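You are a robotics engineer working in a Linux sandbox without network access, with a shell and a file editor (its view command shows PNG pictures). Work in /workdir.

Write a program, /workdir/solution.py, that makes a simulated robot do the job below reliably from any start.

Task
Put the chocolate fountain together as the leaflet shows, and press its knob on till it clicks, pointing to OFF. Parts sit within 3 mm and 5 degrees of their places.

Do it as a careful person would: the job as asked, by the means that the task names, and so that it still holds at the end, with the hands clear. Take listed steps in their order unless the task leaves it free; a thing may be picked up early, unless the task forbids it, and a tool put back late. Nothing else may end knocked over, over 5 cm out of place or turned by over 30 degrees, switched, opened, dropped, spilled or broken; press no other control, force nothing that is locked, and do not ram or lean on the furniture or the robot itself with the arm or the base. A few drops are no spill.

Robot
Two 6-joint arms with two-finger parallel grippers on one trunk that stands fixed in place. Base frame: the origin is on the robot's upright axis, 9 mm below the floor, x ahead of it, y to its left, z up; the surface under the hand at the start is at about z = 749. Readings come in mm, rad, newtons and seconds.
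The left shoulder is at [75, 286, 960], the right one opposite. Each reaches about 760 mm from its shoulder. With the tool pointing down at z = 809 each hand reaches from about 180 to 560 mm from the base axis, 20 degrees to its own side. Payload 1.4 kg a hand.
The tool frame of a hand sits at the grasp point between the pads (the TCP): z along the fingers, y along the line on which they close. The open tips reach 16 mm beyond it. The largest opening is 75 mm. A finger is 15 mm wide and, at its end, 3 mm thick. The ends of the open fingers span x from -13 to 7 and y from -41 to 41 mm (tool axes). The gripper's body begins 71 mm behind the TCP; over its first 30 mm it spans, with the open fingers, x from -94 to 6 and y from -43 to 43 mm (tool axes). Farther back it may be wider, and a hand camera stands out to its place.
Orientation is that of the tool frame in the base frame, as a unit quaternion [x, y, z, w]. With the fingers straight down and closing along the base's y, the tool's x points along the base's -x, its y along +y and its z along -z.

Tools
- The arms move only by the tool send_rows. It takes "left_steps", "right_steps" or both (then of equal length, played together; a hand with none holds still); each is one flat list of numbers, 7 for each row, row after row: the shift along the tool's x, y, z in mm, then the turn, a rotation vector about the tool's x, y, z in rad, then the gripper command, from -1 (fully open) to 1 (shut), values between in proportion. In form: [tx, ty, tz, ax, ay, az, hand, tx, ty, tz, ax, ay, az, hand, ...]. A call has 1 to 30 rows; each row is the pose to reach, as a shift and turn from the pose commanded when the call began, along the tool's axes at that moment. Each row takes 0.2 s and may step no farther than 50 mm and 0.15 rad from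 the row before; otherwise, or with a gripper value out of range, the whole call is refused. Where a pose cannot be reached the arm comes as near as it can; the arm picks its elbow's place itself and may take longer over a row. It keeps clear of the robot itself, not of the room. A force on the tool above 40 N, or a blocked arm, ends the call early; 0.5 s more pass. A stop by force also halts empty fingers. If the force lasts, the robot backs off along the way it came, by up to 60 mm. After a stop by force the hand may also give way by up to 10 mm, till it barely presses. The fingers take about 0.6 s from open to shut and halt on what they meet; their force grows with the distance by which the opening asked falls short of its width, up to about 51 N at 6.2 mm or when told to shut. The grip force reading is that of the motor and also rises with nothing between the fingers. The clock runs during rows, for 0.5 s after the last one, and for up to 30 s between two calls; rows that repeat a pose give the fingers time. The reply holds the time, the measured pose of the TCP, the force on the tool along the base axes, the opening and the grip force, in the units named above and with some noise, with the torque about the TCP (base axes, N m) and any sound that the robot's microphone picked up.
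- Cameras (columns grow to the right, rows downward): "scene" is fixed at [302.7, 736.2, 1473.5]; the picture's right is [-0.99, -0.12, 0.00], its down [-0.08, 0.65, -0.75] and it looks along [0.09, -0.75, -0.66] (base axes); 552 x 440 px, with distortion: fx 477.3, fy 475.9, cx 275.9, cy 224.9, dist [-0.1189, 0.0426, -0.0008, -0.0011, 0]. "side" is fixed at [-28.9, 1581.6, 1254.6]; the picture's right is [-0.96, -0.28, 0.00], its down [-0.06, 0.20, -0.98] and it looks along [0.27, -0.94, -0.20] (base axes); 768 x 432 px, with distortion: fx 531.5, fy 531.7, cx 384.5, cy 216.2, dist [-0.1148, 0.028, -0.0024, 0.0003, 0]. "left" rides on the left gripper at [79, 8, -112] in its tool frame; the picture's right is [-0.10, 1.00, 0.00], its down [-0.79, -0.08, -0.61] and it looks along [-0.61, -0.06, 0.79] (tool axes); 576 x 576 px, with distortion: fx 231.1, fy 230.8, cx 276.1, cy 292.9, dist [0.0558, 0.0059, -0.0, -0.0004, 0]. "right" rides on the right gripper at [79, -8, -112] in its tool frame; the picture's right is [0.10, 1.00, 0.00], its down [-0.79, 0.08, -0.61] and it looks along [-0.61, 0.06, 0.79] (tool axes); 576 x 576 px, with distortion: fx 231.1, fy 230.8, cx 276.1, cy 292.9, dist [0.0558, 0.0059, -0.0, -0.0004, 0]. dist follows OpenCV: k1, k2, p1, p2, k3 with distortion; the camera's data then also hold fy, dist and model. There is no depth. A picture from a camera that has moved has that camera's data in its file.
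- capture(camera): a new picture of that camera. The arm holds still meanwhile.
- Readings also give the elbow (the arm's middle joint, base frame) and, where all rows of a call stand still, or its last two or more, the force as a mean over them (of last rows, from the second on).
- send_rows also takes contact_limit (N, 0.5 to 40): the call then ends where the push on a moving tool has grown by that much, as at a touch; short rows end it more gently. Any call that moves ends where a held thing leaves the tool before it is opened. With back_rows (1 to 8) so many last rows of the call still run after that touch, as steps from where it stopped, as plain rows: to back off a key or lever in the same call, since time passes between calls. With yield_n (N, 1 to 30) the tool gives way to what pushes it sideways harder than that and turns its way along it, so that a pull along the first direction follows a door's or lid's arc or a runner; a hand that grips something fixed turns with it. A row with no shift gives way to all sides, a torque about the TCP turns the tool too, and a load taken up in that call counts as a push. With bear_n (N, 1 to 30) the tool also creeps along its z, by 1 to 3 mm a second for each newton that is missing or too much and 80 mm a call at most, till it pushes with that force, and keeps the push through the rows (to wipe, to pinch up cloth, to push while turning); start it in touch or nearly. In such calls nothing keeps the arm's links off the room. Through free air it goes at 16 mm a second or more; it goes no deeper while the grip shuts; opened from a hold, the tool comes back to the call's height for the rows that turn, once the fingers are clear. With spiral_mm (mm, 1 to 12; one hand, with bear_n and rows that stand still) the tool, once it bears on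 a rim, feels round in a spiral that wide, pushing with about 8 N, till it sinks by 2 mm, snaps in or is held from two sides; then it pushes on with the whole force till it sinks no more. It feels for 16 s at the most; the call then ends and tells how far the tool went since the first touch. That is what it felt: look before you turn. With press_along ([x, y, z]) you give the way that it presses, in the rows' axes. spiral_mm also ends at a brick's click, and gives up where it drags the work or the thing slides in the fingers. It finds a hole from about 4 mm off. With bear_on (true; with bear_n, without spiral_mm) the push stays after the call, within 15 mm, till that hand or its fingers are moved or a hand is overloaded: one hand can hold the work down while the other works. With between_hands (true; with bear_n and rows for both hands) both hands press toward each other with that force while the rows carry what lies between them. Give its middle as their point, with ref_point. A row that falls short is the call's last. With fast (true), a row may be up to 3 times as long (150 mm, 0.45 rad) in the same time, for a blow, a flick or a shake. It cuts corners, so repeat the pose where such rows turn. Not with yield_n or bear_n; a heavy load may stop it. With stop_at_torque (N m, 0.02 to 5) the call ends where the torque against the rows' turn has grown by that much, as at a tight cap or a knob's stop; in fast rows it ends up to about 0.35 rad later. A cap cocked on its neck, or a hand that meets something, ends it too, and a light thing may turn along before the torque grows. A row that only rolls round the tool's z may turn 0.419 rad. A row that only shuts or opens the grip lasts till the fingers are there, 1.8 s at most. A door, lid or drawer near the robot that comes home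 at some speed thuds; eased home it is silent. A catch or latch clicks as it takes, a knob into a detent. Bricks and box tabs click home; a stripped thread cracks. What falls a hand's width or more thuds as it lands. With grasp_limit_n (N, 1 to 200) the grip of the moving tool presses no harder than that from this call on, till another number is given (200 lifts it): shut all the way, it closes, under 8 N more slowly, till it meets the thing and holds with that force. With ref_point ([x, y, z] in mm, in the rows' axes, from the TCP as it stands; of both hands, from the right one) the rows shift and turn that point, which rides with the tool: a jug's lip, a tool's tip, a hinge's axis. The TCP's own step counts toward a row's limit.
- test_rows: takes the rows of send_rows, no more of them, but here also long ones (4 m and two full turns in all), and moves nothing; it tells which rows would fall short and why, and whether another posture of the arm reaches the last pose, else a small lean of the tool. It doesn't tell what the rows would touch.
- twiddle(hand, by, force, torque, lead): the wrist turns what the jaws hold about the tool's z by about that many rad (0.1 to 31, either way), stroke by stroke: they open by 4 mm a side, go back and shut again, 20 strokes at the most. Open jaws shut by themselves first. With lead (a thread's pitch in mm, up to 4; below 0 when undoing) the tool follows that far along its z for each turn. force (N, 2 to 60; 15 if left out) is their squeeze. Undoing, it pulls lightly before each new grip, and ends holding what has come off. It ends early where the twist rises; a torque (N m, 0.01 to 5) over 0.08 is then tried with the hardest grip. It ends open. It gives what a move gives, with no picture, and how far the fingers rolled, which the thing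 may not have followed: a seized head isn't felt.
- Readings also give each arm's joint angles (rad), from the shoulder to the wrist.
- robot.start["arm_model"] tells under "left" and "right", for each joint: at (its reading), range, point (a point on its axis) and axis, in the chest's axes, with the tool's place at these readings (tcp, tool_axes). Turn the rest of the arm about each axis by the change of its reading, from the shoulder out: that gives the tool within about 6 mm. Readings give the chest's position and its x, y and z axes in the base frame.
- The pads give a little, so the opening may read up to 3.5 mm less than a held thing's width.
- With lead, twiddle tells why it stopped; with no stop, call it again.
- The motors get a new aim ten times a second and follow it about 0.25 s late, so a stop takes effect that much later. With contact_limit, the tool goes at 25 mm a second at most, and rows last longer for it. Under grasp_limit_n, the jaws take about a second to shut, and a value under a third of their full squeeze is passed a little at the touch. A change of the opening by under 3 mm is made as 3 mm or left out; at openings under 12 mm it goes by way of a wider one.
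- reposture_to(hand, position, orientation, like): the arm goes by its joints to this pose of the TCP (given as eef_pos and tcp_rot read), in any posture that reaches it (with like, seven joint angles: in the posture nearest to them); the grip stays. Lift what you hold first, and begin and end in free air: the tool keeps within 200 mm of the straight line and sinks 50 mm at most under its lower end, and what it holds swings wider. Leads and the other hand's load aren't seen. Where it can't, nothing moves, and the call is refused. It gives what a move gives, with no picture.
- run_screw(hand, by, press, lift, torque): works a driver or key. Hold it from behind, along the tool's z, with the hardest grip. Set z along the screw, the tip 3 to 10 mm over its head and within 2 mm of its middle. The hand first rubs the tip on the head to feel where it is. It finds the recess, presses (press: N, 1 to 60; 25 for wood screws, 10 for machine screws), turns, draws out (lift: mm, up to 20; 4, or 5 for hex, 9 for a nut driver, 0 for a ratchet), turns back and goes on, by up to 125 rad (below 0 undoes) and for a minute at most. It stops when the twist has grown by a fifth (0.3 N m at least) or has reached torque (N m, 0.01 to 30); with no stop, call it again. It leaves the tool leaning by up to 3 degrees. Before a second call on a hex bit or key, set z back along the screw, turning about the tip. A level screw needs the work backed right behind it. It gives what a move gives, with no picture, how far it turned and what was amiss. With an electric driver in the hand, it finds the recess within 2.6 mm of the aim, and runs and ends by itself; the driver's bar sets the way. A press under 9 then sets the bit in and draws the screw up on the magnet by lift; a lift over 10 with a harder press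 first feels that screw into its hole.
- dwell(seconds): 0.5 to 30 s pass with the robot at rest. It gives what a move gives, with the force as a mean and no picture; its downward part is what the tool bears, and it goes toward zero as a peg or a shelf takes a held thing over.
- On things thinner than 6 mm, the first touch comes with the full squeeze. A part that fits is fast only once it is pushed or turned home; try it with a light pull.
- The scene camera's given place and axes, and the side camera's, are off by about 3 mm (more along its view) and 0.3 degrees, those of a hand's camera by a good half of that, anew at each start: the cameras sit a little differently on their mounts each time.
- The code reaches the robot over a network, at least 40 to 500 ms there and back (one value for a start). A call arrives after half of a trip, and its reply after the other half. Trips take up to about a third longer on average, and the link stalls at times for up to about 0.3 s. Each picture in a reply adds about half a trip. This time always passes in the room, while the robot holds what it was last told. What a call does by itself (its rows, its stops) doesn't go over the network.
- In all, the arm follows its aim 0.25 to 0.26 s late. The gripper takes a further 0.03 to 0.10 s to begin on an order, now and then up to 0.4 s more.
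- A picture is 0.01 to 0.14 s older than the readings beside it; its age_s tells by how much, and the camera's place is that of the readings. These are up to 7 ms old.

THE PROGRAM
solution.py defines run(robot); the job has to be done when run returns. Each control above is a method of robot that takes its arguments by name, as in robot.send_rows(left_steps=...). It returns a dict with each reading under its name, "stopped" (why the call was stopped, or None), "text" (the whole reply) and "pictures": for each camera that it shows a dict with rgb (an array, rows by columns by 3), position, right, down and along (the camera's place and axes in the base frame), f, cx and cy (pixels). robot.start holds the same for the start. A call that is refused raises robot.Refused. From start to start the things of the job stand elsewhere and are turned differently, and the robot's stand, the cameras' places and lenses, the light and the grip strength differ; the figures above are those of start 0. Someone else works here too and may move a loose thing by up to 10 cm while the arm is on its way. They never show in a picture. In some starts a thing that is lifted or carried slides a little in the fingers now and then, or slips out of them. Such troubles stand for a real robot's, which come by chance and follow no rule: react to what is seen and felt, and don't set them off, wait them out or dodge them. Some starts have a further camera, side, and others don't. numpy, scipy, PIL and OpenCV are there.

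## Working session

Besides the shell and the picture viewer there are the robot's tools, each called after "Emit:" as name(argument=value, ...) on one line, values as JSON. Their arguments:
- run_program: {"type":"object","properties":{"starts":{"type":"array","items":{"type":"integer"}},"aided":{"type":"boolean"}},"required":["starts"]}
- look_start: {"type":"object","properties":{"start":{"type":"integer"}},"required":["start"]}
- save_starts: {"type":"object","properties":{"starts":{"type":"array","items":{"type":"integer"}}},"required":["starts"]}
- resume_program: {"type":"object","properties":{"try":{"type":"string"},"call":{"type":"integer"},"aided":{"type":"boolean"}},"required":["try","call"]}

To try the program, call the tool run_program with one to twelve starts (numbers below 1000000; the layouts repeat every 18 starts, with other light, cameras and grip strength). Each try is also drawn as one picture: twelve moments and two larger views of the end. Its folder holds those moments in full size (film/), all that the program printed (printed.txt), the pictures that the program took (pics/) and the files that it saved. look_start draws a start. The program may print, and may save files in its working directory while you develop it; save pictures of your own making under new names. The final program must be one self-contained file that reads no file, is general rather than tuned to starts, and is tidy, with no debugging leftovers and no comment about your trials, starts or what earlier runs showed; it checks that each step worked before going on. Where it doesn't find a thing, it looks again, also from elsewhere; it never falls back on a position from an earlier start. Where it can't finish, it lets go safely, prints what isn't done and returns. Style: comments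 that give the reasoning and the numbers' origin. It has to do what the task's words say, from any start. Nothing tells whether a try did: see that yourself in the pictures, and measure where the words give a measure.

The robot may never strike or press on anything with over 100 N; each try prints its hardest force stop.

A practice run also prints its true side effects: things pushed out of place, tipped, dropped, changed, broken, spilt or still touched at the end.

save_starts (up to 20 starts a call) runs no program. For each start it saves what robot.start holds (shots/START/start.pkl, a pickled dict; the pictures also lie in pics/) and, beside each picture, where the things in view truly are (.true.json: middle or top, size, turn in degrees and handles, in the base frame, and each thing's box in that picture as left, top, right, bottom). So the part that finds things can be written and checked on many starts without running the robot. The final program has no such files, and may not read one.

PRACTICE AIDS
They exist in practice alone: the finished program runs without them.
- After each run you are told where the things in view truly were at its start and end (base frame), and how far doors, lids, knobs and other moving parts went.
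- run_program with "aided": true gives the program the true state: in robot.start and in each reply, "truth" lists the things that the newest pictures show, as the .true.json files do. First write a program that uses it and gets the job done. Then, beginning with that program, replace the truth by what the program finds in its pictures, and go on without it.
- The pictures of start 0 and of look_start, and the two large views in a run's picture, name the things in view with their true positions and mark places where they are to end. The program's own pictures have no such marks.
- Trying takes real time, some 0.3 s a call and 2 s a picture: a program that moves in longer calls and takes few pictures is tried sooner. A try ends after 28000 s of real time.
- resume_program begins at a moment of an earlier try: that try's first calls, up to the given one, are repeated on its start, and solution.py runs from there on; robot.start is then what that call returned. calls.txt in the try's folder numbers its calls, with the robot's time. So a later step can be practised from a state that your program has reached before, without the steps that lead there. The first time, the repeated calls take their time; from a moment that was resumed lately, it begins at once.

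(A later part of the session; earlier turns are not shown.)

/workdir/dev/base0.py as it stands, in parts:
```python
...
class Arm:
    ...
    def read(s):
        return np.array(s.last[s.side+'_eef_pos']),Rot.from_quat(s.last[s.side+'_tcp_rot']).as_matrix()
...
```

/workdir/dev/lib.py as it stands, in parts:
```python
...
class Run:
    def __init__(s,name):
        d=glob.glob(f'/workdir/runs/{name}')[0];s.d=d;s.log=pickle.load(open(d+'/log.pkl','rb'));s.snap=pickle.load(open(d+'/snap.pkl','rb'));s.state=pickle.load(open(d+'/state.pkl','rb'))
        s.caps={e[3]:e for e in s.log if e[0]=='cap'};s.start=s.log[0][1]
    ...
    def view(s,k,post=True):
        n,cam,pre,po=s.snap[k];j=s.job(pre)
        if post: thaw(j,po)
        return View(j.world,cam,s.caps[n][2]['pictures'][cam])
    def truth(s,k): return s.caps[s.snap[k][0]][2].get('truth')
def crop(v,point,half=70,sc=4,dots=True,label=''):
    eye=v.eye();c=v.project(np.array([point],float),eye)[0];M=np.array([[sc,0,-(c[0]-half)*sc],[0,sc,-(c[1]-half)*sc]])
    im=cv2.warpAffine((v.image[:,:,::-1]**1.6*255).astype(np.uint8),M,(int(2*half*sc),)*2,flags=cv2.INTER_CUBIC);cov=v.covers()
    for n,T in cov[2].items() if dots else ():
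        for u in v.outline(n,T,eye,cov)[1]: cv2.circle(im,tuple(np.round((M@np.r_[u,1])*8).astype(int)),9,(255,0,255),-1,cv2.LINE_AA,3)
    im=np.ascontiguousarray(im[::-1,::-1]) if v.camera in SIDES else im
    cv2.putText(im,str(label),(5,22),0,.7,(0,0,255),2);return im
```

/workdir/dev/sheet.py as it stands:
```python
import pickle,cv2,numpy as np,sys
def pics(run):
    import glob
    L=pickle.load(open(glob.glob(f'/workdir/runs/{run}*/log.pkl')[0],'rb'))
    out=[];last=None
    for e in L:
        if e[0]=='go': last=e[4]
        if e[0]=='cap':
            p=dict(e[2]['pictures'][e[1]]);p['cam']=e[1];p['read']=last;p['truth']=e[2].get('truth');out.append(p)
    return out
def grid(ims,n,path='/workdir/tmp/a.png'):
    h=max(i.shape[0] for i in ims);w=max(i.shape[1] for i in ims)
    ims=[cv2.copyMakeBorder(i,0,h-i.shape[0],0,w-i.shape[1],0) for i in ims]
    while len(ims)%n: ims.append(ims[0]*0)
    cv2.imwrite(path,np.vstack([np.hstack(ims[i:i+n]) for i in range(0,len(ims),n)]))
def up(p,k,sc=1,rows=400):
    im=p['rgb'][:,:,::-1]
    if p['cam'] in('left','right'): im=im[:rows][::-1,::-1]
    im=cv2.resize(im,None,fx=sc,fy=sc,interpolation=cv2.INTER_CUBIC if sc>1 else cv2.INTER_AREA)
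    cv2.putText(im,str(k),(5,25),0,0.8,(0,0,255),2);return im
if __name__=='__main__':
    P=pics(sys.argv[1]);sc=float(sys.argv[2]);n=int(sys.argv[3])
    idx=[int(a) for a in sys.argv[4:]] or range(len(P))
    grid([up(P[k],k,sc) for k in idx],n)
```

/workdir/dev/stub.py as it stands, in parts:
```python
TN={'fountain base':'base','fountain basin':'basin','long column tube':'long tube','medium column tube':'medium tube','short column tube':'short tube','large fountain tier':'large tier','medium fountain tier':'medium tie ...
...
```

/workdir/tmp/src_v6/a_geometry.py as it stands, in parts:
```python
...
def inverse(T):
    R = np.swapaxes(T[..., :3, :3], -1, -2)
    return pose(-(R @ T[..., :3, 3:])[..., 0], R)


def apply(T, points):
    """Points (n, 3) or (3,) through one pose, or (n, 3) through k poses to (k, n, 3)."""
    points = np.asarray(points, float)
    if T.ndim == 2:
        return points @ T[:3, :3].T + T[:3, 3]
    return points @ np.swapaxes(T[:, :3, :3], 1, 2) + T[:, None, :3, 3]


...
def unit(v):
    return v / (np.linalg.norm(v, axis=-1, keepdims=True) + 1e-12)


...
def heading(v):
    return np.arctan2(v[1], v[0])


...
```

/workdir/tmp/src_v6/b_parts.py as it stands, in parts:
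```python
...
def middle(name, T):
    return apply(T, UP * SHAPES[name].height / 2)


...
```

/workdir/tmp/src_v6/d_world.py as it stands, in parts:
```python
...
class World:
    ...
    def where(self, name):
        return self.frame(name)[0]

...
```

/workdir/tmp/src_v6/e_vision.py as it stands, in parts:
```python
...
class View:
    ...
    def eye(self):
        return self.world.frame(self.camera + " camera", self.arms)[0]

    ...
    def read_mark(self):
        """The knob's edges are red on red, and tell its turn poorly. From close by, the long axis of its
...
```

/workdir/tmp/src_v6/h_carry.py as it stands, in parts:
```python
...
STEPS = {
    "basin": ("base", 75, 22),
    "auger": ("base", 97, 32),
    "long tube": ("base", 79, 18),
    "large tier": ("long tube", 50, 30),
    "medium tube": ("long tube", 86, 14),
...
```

```bash
cd /workdir; cp -r src tmp/src_v6; dev/sum '035*' 300 | cut -c1-700 | sed -E 's/\*\* MOVED at call [0-9]+ basin[^;]*;//'; cat dev/kyaw.py; python3 dev/kyaw.py '035_start168' | cut -c1-600
```

```text
== 035_start164 END 405 1179.8 cpu 152.349
@ba @kn [call 387 ['heard: snap'] None ]; 
== 035_start167 END 399 1147.3 cpu 146.429
 ** MOVED at call 35 base [ 516. -112. 808.] -> [ 498. -107. 809.] tilt 1; 41 135s FIND_AGAIN base;@ba @kn [call 384 ['heard: snap'] None ]; 
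== 035_start168 END 424 1279.0 cpu 147.676
@metu [call 186 ['heard: thud', 'stopped in row 6 (left hand): held thing left tool; commanded pose is now measured one'] stopped in row 6 (left hand): held thing left tool; commanded pose is now measured one ]; !! left arm was stopped: stopped in row 6 (left hand): held thing left tool; commanded pose is now measured one; 190 598s FIND_AGAIN medium tube;@kn [call 410 ['heard: snap'] None ]; 
== 035_start29 END 402 1200.7 cpu 144.758
@ba @kn [call 386 ['heard: snap'] None ]; 
== 035_start36 END 376 1065.0 cpu 146.210
@ba @kn [call 361 ['heard: snap'] None ]; 
== 035_start50 END 405 1132.4 cpu 146.011
@kn [call 390 ['heard: snap'] None ]; 
== 035_start56 END 401 1114.5 cpu 164.963
@ba @kn [call 384 ['heard: snap'] None ]; 
== 035_start65 END 452 1344.3 cpu 161.056
@ba @lati [call 153 ['stopped in row 9 (left hand): held thing left tool; commanded pose is now measured one'] stopped in row 9 (left hand): held thing left tool; commanded pose is now measured one ]; !! left arm was stopped: stopped in row 9 (left hand): held thing left tool; commanded pose is now measured one; 157 504s FIND_AGAIN large tier;@shtu [call 292 ['stopped in row 8 (left hand): held thing left tool; commanded pose is now measured one'] stopped in row 8 (left hand): held thing left tool; commanded pose is now measured one ]; !! left arm was stopped: stopped in row 8 (left hand): held thing left tool; commanded p
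== 035_start79 END 468 1431.7 cpu 157.193
@ba @metu [call 177 ['stopped in row 8 (left hand): held thing left tool; commanded pose is now measured one'] stopped in row 8 (left hand): held thing left tool; commanded pose is now measured one ]; !! left arm was stopped: stopped in row 8 (left hand): held thing left tool; commanded pose is now measured one; 181 550s FIND_AGAIN medium tube;@meti [call 232 ['stopped in row 7 (right hand): held thing left tool; commanded pose is now measured one'] stopped in row 7 (right hand): held thing left tool; commanded pose is now measured one ]; !! right arm was stopped: stopped in row 7 (right hand): held thing left tool; comman
== 035_start82 END 401 1048.7 cpu 156.690
@ba @metu ** MOVED at call 185 medium tube [ 387. -117. 769.] -> [ 334. -172. 769.] tilt 0; !! medium tube missing; 189 541s FIND_AGAIN medium tube;@kn [call 385 ['heard: snap'] None ]; 
exec(open('/workdir/dev/lib.py').read())
# knob yaw, true vs believed, at each look once it is in the hand
for d in [d for a in sys.argv[1:] for d in sorted(glob.glob(f'/workdir/runs/{a}'))]:
    R=Run(os.path.basename(d));out=[];by=None
    for k,(n,cam,pre,post) in enumerate(R.snap):
        T={TN.get(t['name']):t for t in R.truth(k) or ()}
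        if 'base' in T: by=T['base']['yaw']
        if post[0]['parent'].get('knob') in('left','right','shaft') and 'knob' in T and by is not None:
            j=R.job(pre);thaw(j,post);w=j.world
            if np.linalg.norm((w.where('knob')-seat(w,'knob'))[:3,3])<30:
                out.append(f"{n}:{(T['knob']['yaw']-by+180)%360-180:.0f}/{np.degrees(heading((inverse(seat(w,'knob'))@w.where('knob'))[:,0])):.0f}"+'*'*(w.parent['knob']=='shaft'))
                eb=(np.degrees(heading(w.where('base')[:,0]))-(by-90)+180)%360-180
    if out: print(os.path.basename(d),f'base err {eb:.1f}',' '.join(out[::2][-14:]+out[-1:]))
035_start168 base err 0.1 391:-4/-0 398:-2/2 415:-4/0* 420:-4/0* 423:-4/0*
```

```bash
cd /workdir; cat > tmp/a9.py <<'E'
exec(open('/workdir/dev/lib.py').read())
O=[];names=list(STEPS)[:-1]
for d in sorted(glob.glob('/workdir/runs/02[58]_*')+glob.glob('/workdir/runs/035*')):
    log=pickle.load(open(d+'/log.pkl','rb'));T={}
    for e in log[1:]:
        for t in (e[2] if e[0]=='cap' else e[4]).get('truth') or (): T[TN.get(t['name'])]=t
    b=T['base'];y=np.radians(b['yaw']);ax=np.array(b['centre'][:2])+40*np.array([-np.sin(y),np.cos(y)])
    o=np.array([T[n]['centre'][:2] for n in names])-ax
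    if np.abs(o).max()<10: O.append(o);print(d[-8:],np.linalg.norm(o,axis=1),max(T[n]['tilt'] for n in names))
O=np.array(O);print(names);print(np.sqrt((O**2).sum(2).mean(0)));print(O.mean(0).T)
np.set_printoptions(precision=2)
for n in names[3:]: print(n,np.sqrt(((O[:,names.index(n)]-O[:,names.index(STEPS[n][0])])**2).sum(1).mean()-4/12).round(2),end='; ')
E
python3 tmp/a9.py; dev/lg 035_start168 368 424 190 | sed -E 's/trim \[[^]]*\]//; s/ (peg|basin|lotu|lati|metu|meti|shtu|smti|crown):[0-9]+\/[0-9]+//g'
```

```text
_start38 [1.4 0.6 0.6 0.6 0.6 0.6 0.9 0.9 0.9] 0
_start40 [0.5 0.5 0.5 0.5 1.3 1.3 0.5 1.3 1.3] 0
_start43 [0.8 0.8 0.8 1.4 0.8 1.1 0.8 2.1 2.1] 0
_start45 [0.8 1.2 1.1 1.3 1.1 1.1 1.1 1.3 1.1] 0
_start46 [0.1 0.9 0.9 2.2 1.4 2.2 2.2 2.2 2.2] 0
_start48 [0.6 0.7 0.6 0.6 0.6 0.6 0.6 1.5 0.7] 0
_start49 [0.4 0.6 0.6 1.2 1.2 2.1 1.9 2.6 1.9] 0
_start52 [0.1 0.1 1.  1.5 1.1 1.1 1.1 1.1 1.5] 0
start144 [0.5 1.  0.5 1.3 1.3 1.3 1.3 2.2 1.3] 0
start145 [0.9 0.9 0.6 0.6 0.6 0.6 0.6 1.5 1.5] 0
start147 [0.3 0.7 0.3 0.9 1.1 0.9 1.1 1.9 2.5] 0
start150 [1.1 0.4 0.9 1.9 0.9 2.3 1.9 1.9 1.9] 0
start151 [1.4 0.2 0.2 0.8 0.2 1.6 1.6 1.1 1.1] 0
start152 [1.2 0.5 1.2 1.9 1.9 1.9 1.5 1.5 2.5] 0
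start155 [0.5 0.7 0.5 1.4 1.4 1.4 1.5 2.5 2.5] 0
start158 [1.5 0.9 0.8 0.8 0.2 0.2 0.8 0.8 0.8] 0
start159 [0.6 0.7 0.6 1.5 0.6 1.5 1.5 2.4 1.5] 0
start161 [1.  0.7 1.  0.7 1.  1.8 1.  2.4 1. ] 0
start164 [1.4 0.6 0.6 0.6 0.9 1.7 1.8 2.3 1.8] 0
start167 [1.5 0.1 1.5 1.5 1.5 2.3 1.5 2.1 2.1] 0
start168 [0.7 0.7 0.9 0.9 1.6 1.6 1.6 1.6 1.6] 0
_start29 [0.5 0.5 0.5 1.5 0.7 0.7 1.4 2.4 1.4] 0
_start36 [0.5 0.5 0.5 0.5 0.5 0.5 0.5 0.5 1.5] 0
_start50 [1.1 0.2 1.1 1.6 1.4 2.2 1.4 2.8 1.4] 0
_start56 [0.6 0.9 0.9 0.9 0.9 1.7 1.7 2.3 2.3] 0
_start65 [0.5 0.5 0.7 0.7 0.7 1.7 0.7 0.5 0.7] 0
_start79 [1.4 0.2 1.1 1.1 1.1 2.1 1.1 2.4 2.1] 0
_start82 [1.3 0.9 0.9 1.4 1.4 1.4 2.2 2.2 1.4] 0
['basin', 'auger', 'long tube', 'large tier', 'medium tube', 'medium tier', 'short tube', 'small tier', 'crown']
[0.9 0.7 0.8 1.2 1.1 1.5 1.4 1.9 1.7]
[[ 0.2 -0.3  0.3  0.7  0.6  0.9  0.8  1.4  1.1]
 [ 0.1 -0.  -0.1 -0.2 -0.1 -0.1 -0.2 -0.5 -0.2]]
large tier 0.56; medium tube 0.59; medium tier 0.49; short tube 0.49; small tier 0.77; crown 0.56;  368 1113s look#114 right
 370 1123s ASSEMBLE knob cpu 139
 370 1123s TAKE knob right p50 y30 w32 c9 cpu 141
 372 1130s look#115 right base:56/80 knob:70/75
 373 gap 42 -> 42.0
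 375 1137s look#116 right knob:63/68
 377 1140s look#117 right knob:57/83
 378 1146s ease right [0.2 1.4 0.2]  F [-3.4 -5.5 0.9]
 379 1151s ease right [-0.5 -1.5 -0.9]  F [0.1 0.5 -0.9]
 380 1155s ease right [0.3 -0.6 -0.6]  F [-1.8 -1.7 -0.2]
 381 gap 0 -> 30.2
 383 1159s look#118 right knob:62/78 | knob[3 -1 0]
 383 1159s FIT knob right p50 y30 w32 c9 cpu 143
 387 1172s look#119 right base:47/100 knob:62/78
 388 1172s look#120 left base:69/75 knob:57/34
 390 1184s ease right [3.8 -1.4 1.9] rel [2.4 -3.3 17.8] lean 0.3 yaw -0.3  F [-1.5 -2.9 0.4]
 391 1184s look#121 right base:40/108 shaft:81/21 knob:68/80 | peg[4 1 -0]
 392 1184s look#122 left base:64/66 knob:63/35 | peg[4 1 -0]
 393 1191s ease right [2.2 -0.1 1.7] rel [1.9 -1.3 17.7] lean 0.3 yaw 1.3  F [-1.7 -3.7 0.6]
 394 1195s ease right [2.9 -3.4 -2.9] rel [0.6 -4.4 13.1] lean 0.3 yaw -0.3  F [0.9 -0.4 -0.9]
 395 1200s ease right [1.2 -2.6 -3 ] rel [-0.4 -2.9 13 ] lean 0.4 yaw 1.3  F [-0.4 1.2 -1.1]
 396 1205s ease right [3.1 -3.1 -2.7] rel [0.9 -4.3 13.3] lean 0.3 yaw -0.3  F [0.6 -0.6 -1.4]
 397 1208s ease right [1.3 -1.1 0.8] rel [0.5 -1.7 13.8] lean 0.3 yaw 1.1  F [-1.4 -1.2 -1.9]
 398 1208s look#123 right base:38/108 shaft:71/21 knob:63/80 | peg[4 1 -0]
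 399 1208s look#124 left base:62/64 knob:52/35 | peg[4 1 -0]
 399 1208s PRESS knob right p50 y30 w32 c9 cpu 146
 400 1212s ease right [1 0.8 3.9] rel [1.4 0.1 10.9] lean 0.5 yaw 1.3  F [-1.6 -0.3 0.3]
 401 1215s ease right [-1.9 -1.2 -0.6] rel [-2.2 0 6.4] lean 0.8 yaw 0.3  F [-0.6 -0.7 2.2]
 401 1215s RUB knob right p50 y30 w32 c9 cpu 146
 404 1231s ease right [-0.8 -2.3 -4.7] rel [-0.1 -1.5 2.3] lean 0.7 yaw 0.4  F [1.2 2.4 0.9]
 405 1233s ease right [-0.5 0.3 -0 ] rel [-0.4 -1 2.2] lean 0.6 yaw 0.4  F [-2.3 -1 4.3]
 406 1234s ease right [-0.6 0.2 0.2] rel [-0.6 -1 2.4] lean 0.6 yaw 0.3  F [0.7 0.4 5.6]
 407 1236s ease right [-0.9 -0.1 -0.8] rel [-1 -1 1.4] lean 1.0 yaw 0.2  F [-2 -2.3 9.6]
 408 1237s ease right [-1.2 -0.1 -0.9] rel [-1.3 -0.9 1.4] lean 1.3 yaw 0.2  F [0.4 1.6 11.3]
 409 1239s ease right [-1.3 -0.1 -0.9] rel [-1.3 -0.9 1.3] lean 1.2 yaw 0.1  F [-0.4 0.2 12.4]
 [call 410 send_rows ['heard: snap'] None ]
 410 1240s ease right [-1.6 0.3 -1.6] rel [-1.3 -0.4 0.7] lean 1.3 yaw 0.1  F [0.2 1.9 14.7]
 413 gap 42 -> 42.4
 415 1248s look#125 right base:43/113 knob:66/68
 416 1248s look#126 left base:66/70 knob:67/51
 420 1264s look#127 left base:77/73 knob:72/44
 423 1273s look#128 right base:55/40
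The fountain is put together, with its knob at OFF.
END 424 1279.0 cpu 147.676456747
```

```bash
cd /workdir; cat > tmp/b1.py <<'E'
exec(open('/workdir/dev/lib.py').read())
R=Run('035_start168');ims=[]
for k in range(115,129):
    v=R.view(k);w=v.world;T=w.where('knob');t=[t for t in R.truth(k) if TN.get(t['name'])=='knob'];s=apply(inverse(T),v.eye()[:3,3])
    a=w.anchor['knob'].copy();v.read_mark();d=np.degrees(heading((inverse(a)@w.anchor['knob'])[:,0]))
    print(k,v.camera,'belief',round(np.degrees(heading(T[:,0]))-90,1),'true',t and (t[0]['yaw'],t[0]['tilt']),'dist',round(np.linalg.norm(s)),'up',round(unit(s)[2],2),'mark',d)
    if k in(115,117,118,120,121,122,125,126,127,128): 
        h=22*v.focal[0]/np.linalg.norm(s)*1.5;ims.append(cv2.resize(crop(v,middle('knob',T),h,130/h,True,k),(260,260)))
cv2.imwrite('tmp/a.png',np.vstack([np.hstack(ims[:5]),np.hstack(ims[5:])]))
E
python3 tmp/b1.py
```

```text
115 right belief -159.2 true (-159.0, 0) dist 192 up 0.89 mark 0.020494186535663532
116 right belief -155.6 true (-159.0, 0) dist 198 up 0.34 mark -7.5102604057805e-15
117 right belief -155.2 true (-159.0, 0) dist 163 up 0.22 mark -7.5102604057805e-15
118 right belief -155.6 true (-159.0, 0) dist 147 up 0.18 mark -2.6349801724348886e-16
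119 right belief -56.8 true (-60.0, 1) dist 147 up 0.17 mark -2.6349801724348886e-16
120 left belief -56.9 true (-60.0, 1) dist 306 up 0.55 mark -2.6349801724348886e-16
121 right belief -56.0 true (-60.0, 3) dist 146 up 0.17 mark -2.6349801724348886e-16
122 left belief -56.1 true (-60.0, 3) dist 285 up 0.62 mark -2.6349801724348886e-16
123 right belief -54.3 true (-58.0, 2) dist 146 up 0.17 mark -2.6349801724348886e-16
124 left belief -54.4 true (-58.0, 2) dist 286 up 0.63 mark -2.6349801724348886e-16
125 right belief -55.4 true (-60.0, 0) dist 196 up 0.3 mark 0.0
126 left belief -55.4 true (-60.0, 0) dist 295 up 0.66 mark 0.0
127 left belief -55.4 true (-60.0, 0) dist 382 up 0.84 mark 0.0
128 right belief -55.4 true (-60.0, 0) dist 350 up 0.8 mark 0.0
```

View /workdir/tmp/a.png

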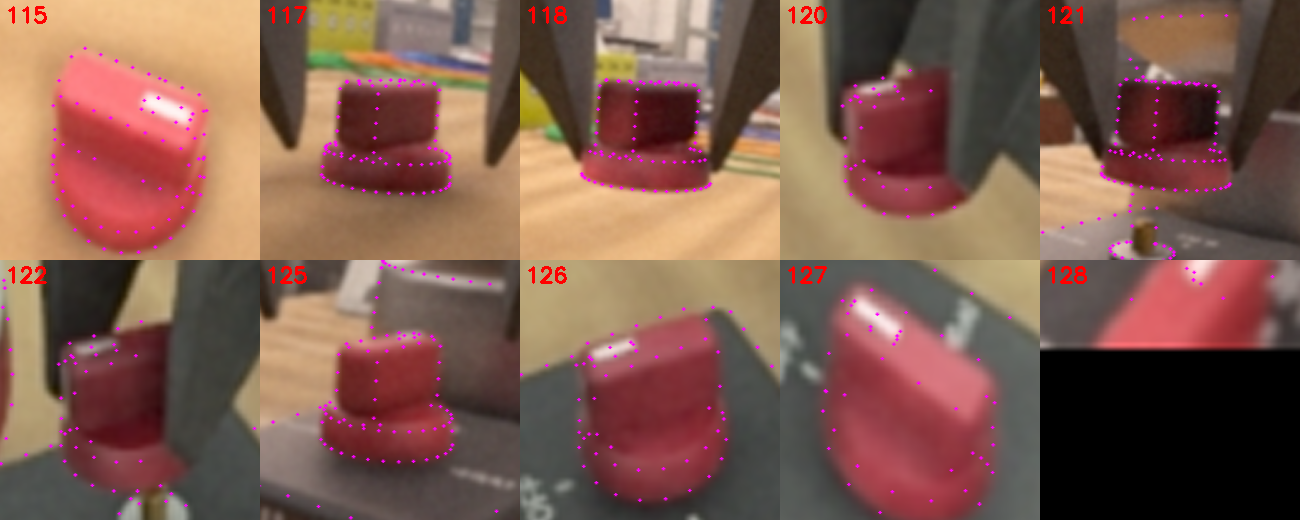

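```bash
cd /workdir && wc -l src/*.py && cat src/h_carry.py
```

```text
   181 src/a_geometry.py
   194 src/b_parts.py
   118 src/c_arm.py
   139 src/d_world.py
   354 src/e_vision.py
   321 src/f_plan.py
   207 src/g_job.py
   356 src/h_carry.py
   133 src/i_run.py
  2003 total
# ---------------------------------------------------------------- taking and fitting a part

# The leaflet's order. For each part: what carries it, its foot's height on that, how far it slides on.
STEPS = {
    "basin": ("base", 75, 22),
    "auger": ("base", 97, 32),
    "long tube": ("base", 79, 18),
    "large tier": ("long tube", 50, 30),
    "medium tube": ("long tube", 86, 14),
    "medium tier": ("medium tube", 30, 30),
    "short tube": ("medium tube", 62, 14),
    "small tier": ("short tube", 18, 30),
    "crown": ("short tube", 46, 14),
    "knob": ("shaft", 2, 8),
}


def on_carrier(name):
    return pose(STEPS[name][1] * UP, turn(2, np.pi))  # OFF lies toward the base's middle


def seat(world, name):
    carrier = STEPS[name][0]
    return (world.where(carrier) if world.bottom(carrier) == "base" else seat(world, carrier)) @ on_carrier(name)


def headroom(world, name):
    """How far over its seat a part has to be to clear what it goes onto."""
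    tallest = "shaft" if name == "knob" else "auger" if world.parent["auger"] == "base" else "base"
    return world.where(tallest)[2, 3] + SHAPES[tallest].height - seat(world, name)[2, 3]


def astride(world, name, within=20):
    """Whether a part is on or right over its seat."""
    return np.linalg.norm((world.where(name) - seat(world, name))[:2, 3]) < within


def seated(world, name):
    """Whether a part is believed to be well within the 3 mm and 5 degrees that the task allows."""
    off = inverse(seat(world, name)) @ world.where(name)
    askew = max(lean(off), abs(np.degrees(heading(off[:, 0]))) * (name == "knob"))
    return world.parent[name] == STEPS[name][0] and np.linalg.norm(off[:3, 3]) < 2.7 and askew < 4.5


def way_out(world, name):
    """The least level shift that brings a part on the table out from under the robot's plate or the basin."""
    skin, (front, half_width, _) = apply(world.where(name), SHAPES[name].skin), TRUNK[0][1]
    out = np.max(front + 6 - skin[np.abs(skin[:, 1]) < half_width + 6, 0], initial=0) * level(0)
    if world.parent["basin"] == "base" and not astride(world, name):
        away = (skin - world.where("basin")[:3, 3]) * [1, 1, 0]
        out += max(SHAPES["basin"].radius + 6 - np.linalg.norm(away, axis=1).min(), 0) * unit(away.mean(0))
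    return out


def seat_rates(world, name):
    return rate(world, name, seat(world, name), headroom(world, name) + 10, name == "knob")


class Missing(Trouble):
    """A part is not where it was believed to be."""

    def __init__(self, job, name):
        super().__init__(f"the {name} is not where it was")
        bottom = job.world.bottom(name)
        job.doubtful |= {bottom} if bottom == "base" else {bottom, name}


class Stuck(Trouble):
    """A part that is well in hand has not gone onto its seat."""


class Carry:
    """One part's way in one hand."""

    def __init__(self, job, name, move):
        self.job, self.world, self.arm = job, job.world, job.arms[move.side]
        self.name, self.side, self.move, self.grasp = name, move.side, move, move.grasp
        self.cameras = [move.side]
        self.origin = None

    # ------------------------------------------------------------ taking

    def confirm(self):
        if self.job.look(self.side, focus=self.world.bottom(self.name), doubt=SHOVED).share(self.name) < UNSEEN:
            raise Missing(self.job, self.name)

    def gripping(self):
        return self.world.where(self.name) @ self.move.take @ self.grasp.hold

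    def grip(self):
        job, world, arm, name, side = self.job, self.world, self.arm, self.name, self.side
        arm.set_gap(self.grasp.gap)
        planned = self.gripping() @ BACK_OFF
        job.travel(side, world.joints(side, planned))
        world.loosen(world.bottom(name), [1, 1, 0, 0, 0, 0.12 if name == "knob" else 0.03])
        self.confirm()
        if np.linalg.norm((self.gripping() @ BACK_OFF - planned)[:3, 3]) > 15:
            raise Missing(job, name)
        job.slide(side, self.gripping() @ pose((0, 0, -18)))
        self.confirm()
        for k in range(8):  # an outstretched arm comes to rest up to 5 mm off
            if np.linalg.norm(job.ease(side, self.gripping())) < (1.0 if name == "knob" else 1.8) + 0.35 * k:
                break
        else:
            raise Trouble(f"the fingers do not get to the {name}")
        arm.set_gap(0)
        if abs(arm.gap - self.grasp.width) > min(4, 0.7 * self.grasp.width):
            raise Missing(job, name)

    def take(self):
        job, world, arm, name, side = self.job, self.world, self.arm, self.name, self.side
        if name == "knob" and self.grasp.pitch >= 20:  # too flat a view to read its mark
            job.look_at(middle(name, world.where(name)), [side], 180, 65, focus=name, doubt=SHOVED)
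        self.grip()
        # What sits on a pin or a tube has to come off it straight.
        straight = headroom(world, name) + 10 if astride(world, name) else 35 * (name == "auger")
        # The pads centre the part between them; along them it stays where it stood.
        out = way_out(world, name)
        self.origin = shifted(world.where(name), out) @ self.move.take @ inverse(self.move.put)
        held = inverse(self.move.put @ self.grasp.hold)
        held[[0, 2], 3] = (inverse(world.where(side)) @ world.where(name))[[0, 2], 3]
        world.put(name, side, held, [1.5, 1, 1.5, 0.03, 0.03, 0.03])
        arm.load = SHAPES[name].kg, middle(name, held)
        stood = world.where(name)
        for _ in range(3):  # a part that slides down between the pads is lifted anew
            start = self.tool_for(stood)
            if straight or out.any():
                job.ease(side, shifted(start, straight * UP if straight else out + 2 * UP), swings=2, free=False)
            job.slide(side, shifted(start, out + max(55, straight) * UP))
            self.check()
            if (world.where(name) - stood)[2, 3] > 32:
                break

    # ------------------------------------------------------------ holding

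    def holding(self):
        return self.world.parent.get(self.name) == self.side and self.arm.gap > max(self.grasp.width - 8, 1.2)

    def check(self):
        """Finds anew how the part sits in the fingers."""
        if not self.holding():
            raise Trouble(f"the {self.name} has slipped out of the fingers")
        self.world.loosen(self.name, [1, 0.2, 1, 0.003, 0.015, 0.003])
        held = self.world.local(self.name)
        above_pads = SHAPES[self.name].height - inverse(held)[2, 3]  # it can slide down by that much and still be held
        for slid in (SLID, 3 * SLID):
            doubt = np.vstack([np.diag(slid), np.r_[held[:3, 2] * above_pads / 2.5, 0, 0, 0]])
            views = [self.job.look(camera, focus=self.name, doubt=doubt) for camera in self.cameras]
            if not views[0].share(self.name) < UNSEEN:
                return views
        raise Trouble(f"the {self.name} has shifted too far in the fingers")

    def tool_for(self, T):
        return T @ inverse(self.world.local(self.name))

    def travel(self, T):
        self.job.travel(self.side, self.world.joints(self.side, T))

    def ease(self, T, **how):
        return self.job.ease(self.side, self.tool_for(T), self.world.local(self.name)[:3, 3], **how)

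    # ------------------------------------------------------------ fitting

    def watch(self, point, passes):
        """Brings the other hand to where it sees point from the side: one camera cannot tell depth."""
        world, other = self.world, OTHER[self.side]
        sweep = [world.joints(self.side, self.tool_for(T)) for T in passes]
        slope, across = 20, heading(world.where(self.side)[:3, 1]) + np.pi / 2
        if self.name == "knob":  # a finger would hide it, and one of the cameras has to see its top
            slope, across = 20 if self.grasp.pitch < 20 else 50, across + np.pi / 2
        with contextlib.suppress(Trouble):
            q = plan_view(world, other, point, 180, slope, across, sweep)
            self.cameras = [self.side, other]
            self.job.travel(other, q)

    def threaded(self):
        return self.name != "knob" and self.world.parent["auger"] == "base"

    def over_seat(self, height):
        world = self.world
        T = shifted(seat(world, self.name), height * UP)
        if self.threaded():  # the auger leans a little on its pin: meet its tip, then draw it upright
            tip = apply(world.where("auger"), UP * SHAPES["auger"].height)
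            upright = max(headroom(world, self.name) - 62, STEPS[self.name][2] + 5)
            T[:2, 3] += (tip - T[:3, 3])[:2] * np.interp(height, [upright, max(headroom(world, self.name) - 32, upright + 1)], [0, 1])
        return T

    def height(self):
        return (self.world.where(self.name) - seat(self.world, self.name))[2, 3]

    def line_up(self, height, within, free=False):
        if np.fmax.reduce([view.share(*self.world.stack("base")) for view in self.check()]) < UNSEEN:
            raise Missing(self.job, "base")
        for _ in range(4):
            if np.linalg.norm((self.world.where(self.name) - self.over_seat(height))[:3, 3] * [1, 1, 0.3]) < within:
                break
            self.ease(self.over_seat(height), free=free)

    def rub(self, T):
        """Feels for the way in round T, along a spiral of three turns."""
        out = np.r_[np.sqrt(np.linspace(0, 1, 28)), 0]
        path = shifted(T, 3.5 * out[:, None] * turn(2, 6 * np.pi * out)[..., 0])
        self.arm.shake(self.world.joints(self.side, self.tool_for(path)), swings=2, free=False)

    def lower(self, height):
        """Whether the part goes down to that height. The soft arm lets a part that catches stay behind,
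        with a push of a few newtons. It then gives way to the side as well, which the rubbing makes up for."""
        for rubs_left in (2, 1, 0):
            if self.ease(self.over_seat(height), swings=5, free=False)[2] < 8.5:
                return True
            if rubs_left:
                T = self.over_seat(self.height() - 8)
                self.rub(shifted(T, self.ease(T, swings=3, free=False) * [-1, -1, 0]))
        return False

    def bear(self, newtons):
        """From the next move on, the part is pushed straight down with that force."""
        self.arm.load = SHAPES[self.name].kg - newtons / 9.81, middle(self.name, self.world.local(self.name))

    def on_shaft(self):
        """On top of the shaft the knob is 8 mm over its seat; round the shaft it is 2 mm, and centred."""
        return np.linalg.norm((self.world.where("knob") - self.over_seat(0))[:3, 3] * [1.5, 1.5, 1]) < 5

    def press(self):
        """Works the knob onto its shaft, pushes harder and harder, and tells whether the click was heard."""
        world, arm, clicks = self.world, self.arm, self.arm.clicks
        goal = aim = self.over_seat(7)
        self.ease(goal, swings=3, free=False)
        try:
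            for newtons in (3, 3, 3, 4, 5):  # with more, friction pins it to the top
                self.bear(newtons)
                self.ease(aim, swings=4, free=False)
                if self.on_shaft() or newtons == 5:
                    break
                aim = shifted(aim, 0.8 * (goal - world.where("knob"))[:3, 3] * [1, 1, 0])
                self.rub(aim)
            aim = world.where("knob")
            for newtons in np.arange(6, HARDEST_PRESS + 1, 2):
                if arm.clicks > clicks or (newtons == 14 and not self.on_shaft()):
                    break
                self.bear(newtons)
                self.ease(aim, swings=2, free=False)
        finally:
            T = world.where(self.side)
            self.bear(0)
            arm.send(np.linspace(arm.aim, arm.resting(world.joints(self.side, T)), 8))
        return arm.clicks > clicks

    def fit(self):
        world, name = self.world, self.name
        top, gate = headroom(world, name) + 8, STEPS[name][2] + 5
        if name == "knob":  # from right above it would hide its shaft
            self.travel(self.tool_for(self.over_seat(6)) @ BACK_OFF)
            self.watch(self.over_seat(12)[:3, 3], [self.over_seat(0)])
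            self.check()
            self.ease(self.over_seat(top))
        else:
            self.travel(self.tool_for(self.over_seat(top + 10)))
            self.ease(self.over_seat(top))
            self.watch(self.over_seat(top + 10)[:3, 3], [self.over_seat(0), self.over_seat(top / 2)])
        self.line_up(top, 1.5, True)
        marks = list(np.linspace(top, gate, int((top - gate) / 28) + 2)[1:]) + [gate - 20] * (gate > 20) + [-3]
        misses = 0
        while marks:
            if not (self.press() if name == "knob" and marks[0] < 0 else self.lower(marks[0])):
                misses += 1
                if misses > 3:
                    raise Stuck(f"the {name} does not go on")
                self.ease(self.over_seat(gate if name == "knob" else self.height() + 6), free=False)
                self.line_up(self.height(), 0.7)
            elif marks.pop(0) == gate:
                if top - gate > 70:
                    self.watch(self.over_seat(gate)[:3, 3], [self.over_seat(h) for h in (0, top / 2, top)])
                self.line_up(gate, 0.7 if name == "auger" else 1.0, not self.threaded())
        self.arm.load = Arm.EMPTY
        if name != "knob":
            self.ease(self.over_seat(-3), swings=4, free=False)
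            self.check()
            # From half way on it is guided, and its weight does the rest once the fingers let go.
            if self.height() > STEPS[name][2] / 2 or not astride(world, name, 7):
                raise Stuck(f"the {name} is not down on its seat")
        self.leave_on_seat()

    # ------------------------------------------------------------ letting go

    def let_go(self):
        self.arm.load = Arm.EMPTY
        self.arm.send([self.arm.resting(self.arm.q)])
        self.arm.set_gap(self.grasp.gap)

    def back_off(self):
        self.job.slide(self.side, self.world.where(self.side) @ BACK_OFF)
        return [self.job.look(camera) for camera in self.cameras]

    def leave_on_seat(self):
        self.let_go()
        self.world.put(self.name, STEPS[self.name][0], on_carrier(self.name), [0.4, 0.4, 0.5, 0.01, 0.01, 0.03])
        if not self.job.sees(self.name, self.back_off(), OTHER[self.side]):
            self.lose()

    def lose(self):
        self.job.stand(self.name, pose([*self.world.where(self.name)[:2, 3], self.world.where("table")[2, 3]]), 1)
        if self.name != "auger":  # that mostly drops back onto its peg, which the next try to take it will show
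            self.job.astray.add(self.name)

    def set_down(self, T):
        self.travel(self.tool_for(shifted(T, 30 * UP)))
        self.job.look(self.side, focus=self.name, doubt=SLID)
        self.ease(shifted(T, 4 * UP))
        self.arm.load = Arm.EMPTY
        self.ease(shifted(T, -2 * UP), swings=4, free=False)
        missed_by = (self.world.where(self.name) - T)[:3, 3] * [1, 1, 0]
        self.let_go()
        self.job.stand(self.name, shifted(T, missed_by), 2)
        if lean(T) > 30:  # it may roll, or drop onto its foot
            self.job.astray.add(self.name)
        self.back_off()

    def give_up(self, keep=False):
        """Ends with the hand clear of the work, and empty unless it is to keep the part."""
        job, world, name = self.job, self.world, self.name
        if self.holding():
            if astride(world, name):
                self.ease(self.over_seat(headroom(world, name) + 15), swings=2, free=False)
            job.park(OTHER[self.side])
            self.cameras = [self.side]
            if keep:
                self.travel(self.tool_for(shifted(self.origin, 55 * UP)))
            else:
                self.set_down(self.origin)
        elif world.parent[name] == self.side and astride(world, name):
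            self.leave_on_seat()
        else:
            self.let_go()
            if world.parent[name] == self.side:
                self.lose()
            if np.linalg.norm((self.gripping() - world.where(self.side))[:3, 3]) < 30:
                job.slide(self.side, world.where(self.side) @ pose((0, 0, -40)))

    def drag(self, T):
        """Slides the base to T. The pads alone slip on its polished boss, so the hand takes its payload's
        worth off the weight."""
        world, arm, side = self.world, self.arm, self.side
        self.grip()
        start = world.where(side)
        hold = inverse(world.where("base")) @ start
        for kg, at in ((0.5, start), (1.0, start), (1.35, start), (1.35, T @ hold), (0.7, None)):
            arm.load = kg, apply(inverse(hold), 85 * UP)
            self.job.ease(side, world.where(side) if at is None else at, swings=9 if at is not start else 2, free=False)
        at = world.where(side) @ inverse(hold)
        self.let_go()
        self.job.stand("base", pose([*at[:2, 3], T[2, 3]], turn(2, heading(at[:, 0]))), 3)
        self.job.astray.add("base")
        self.job.slide(side, world.where(side) @ BACK_OFF)
```

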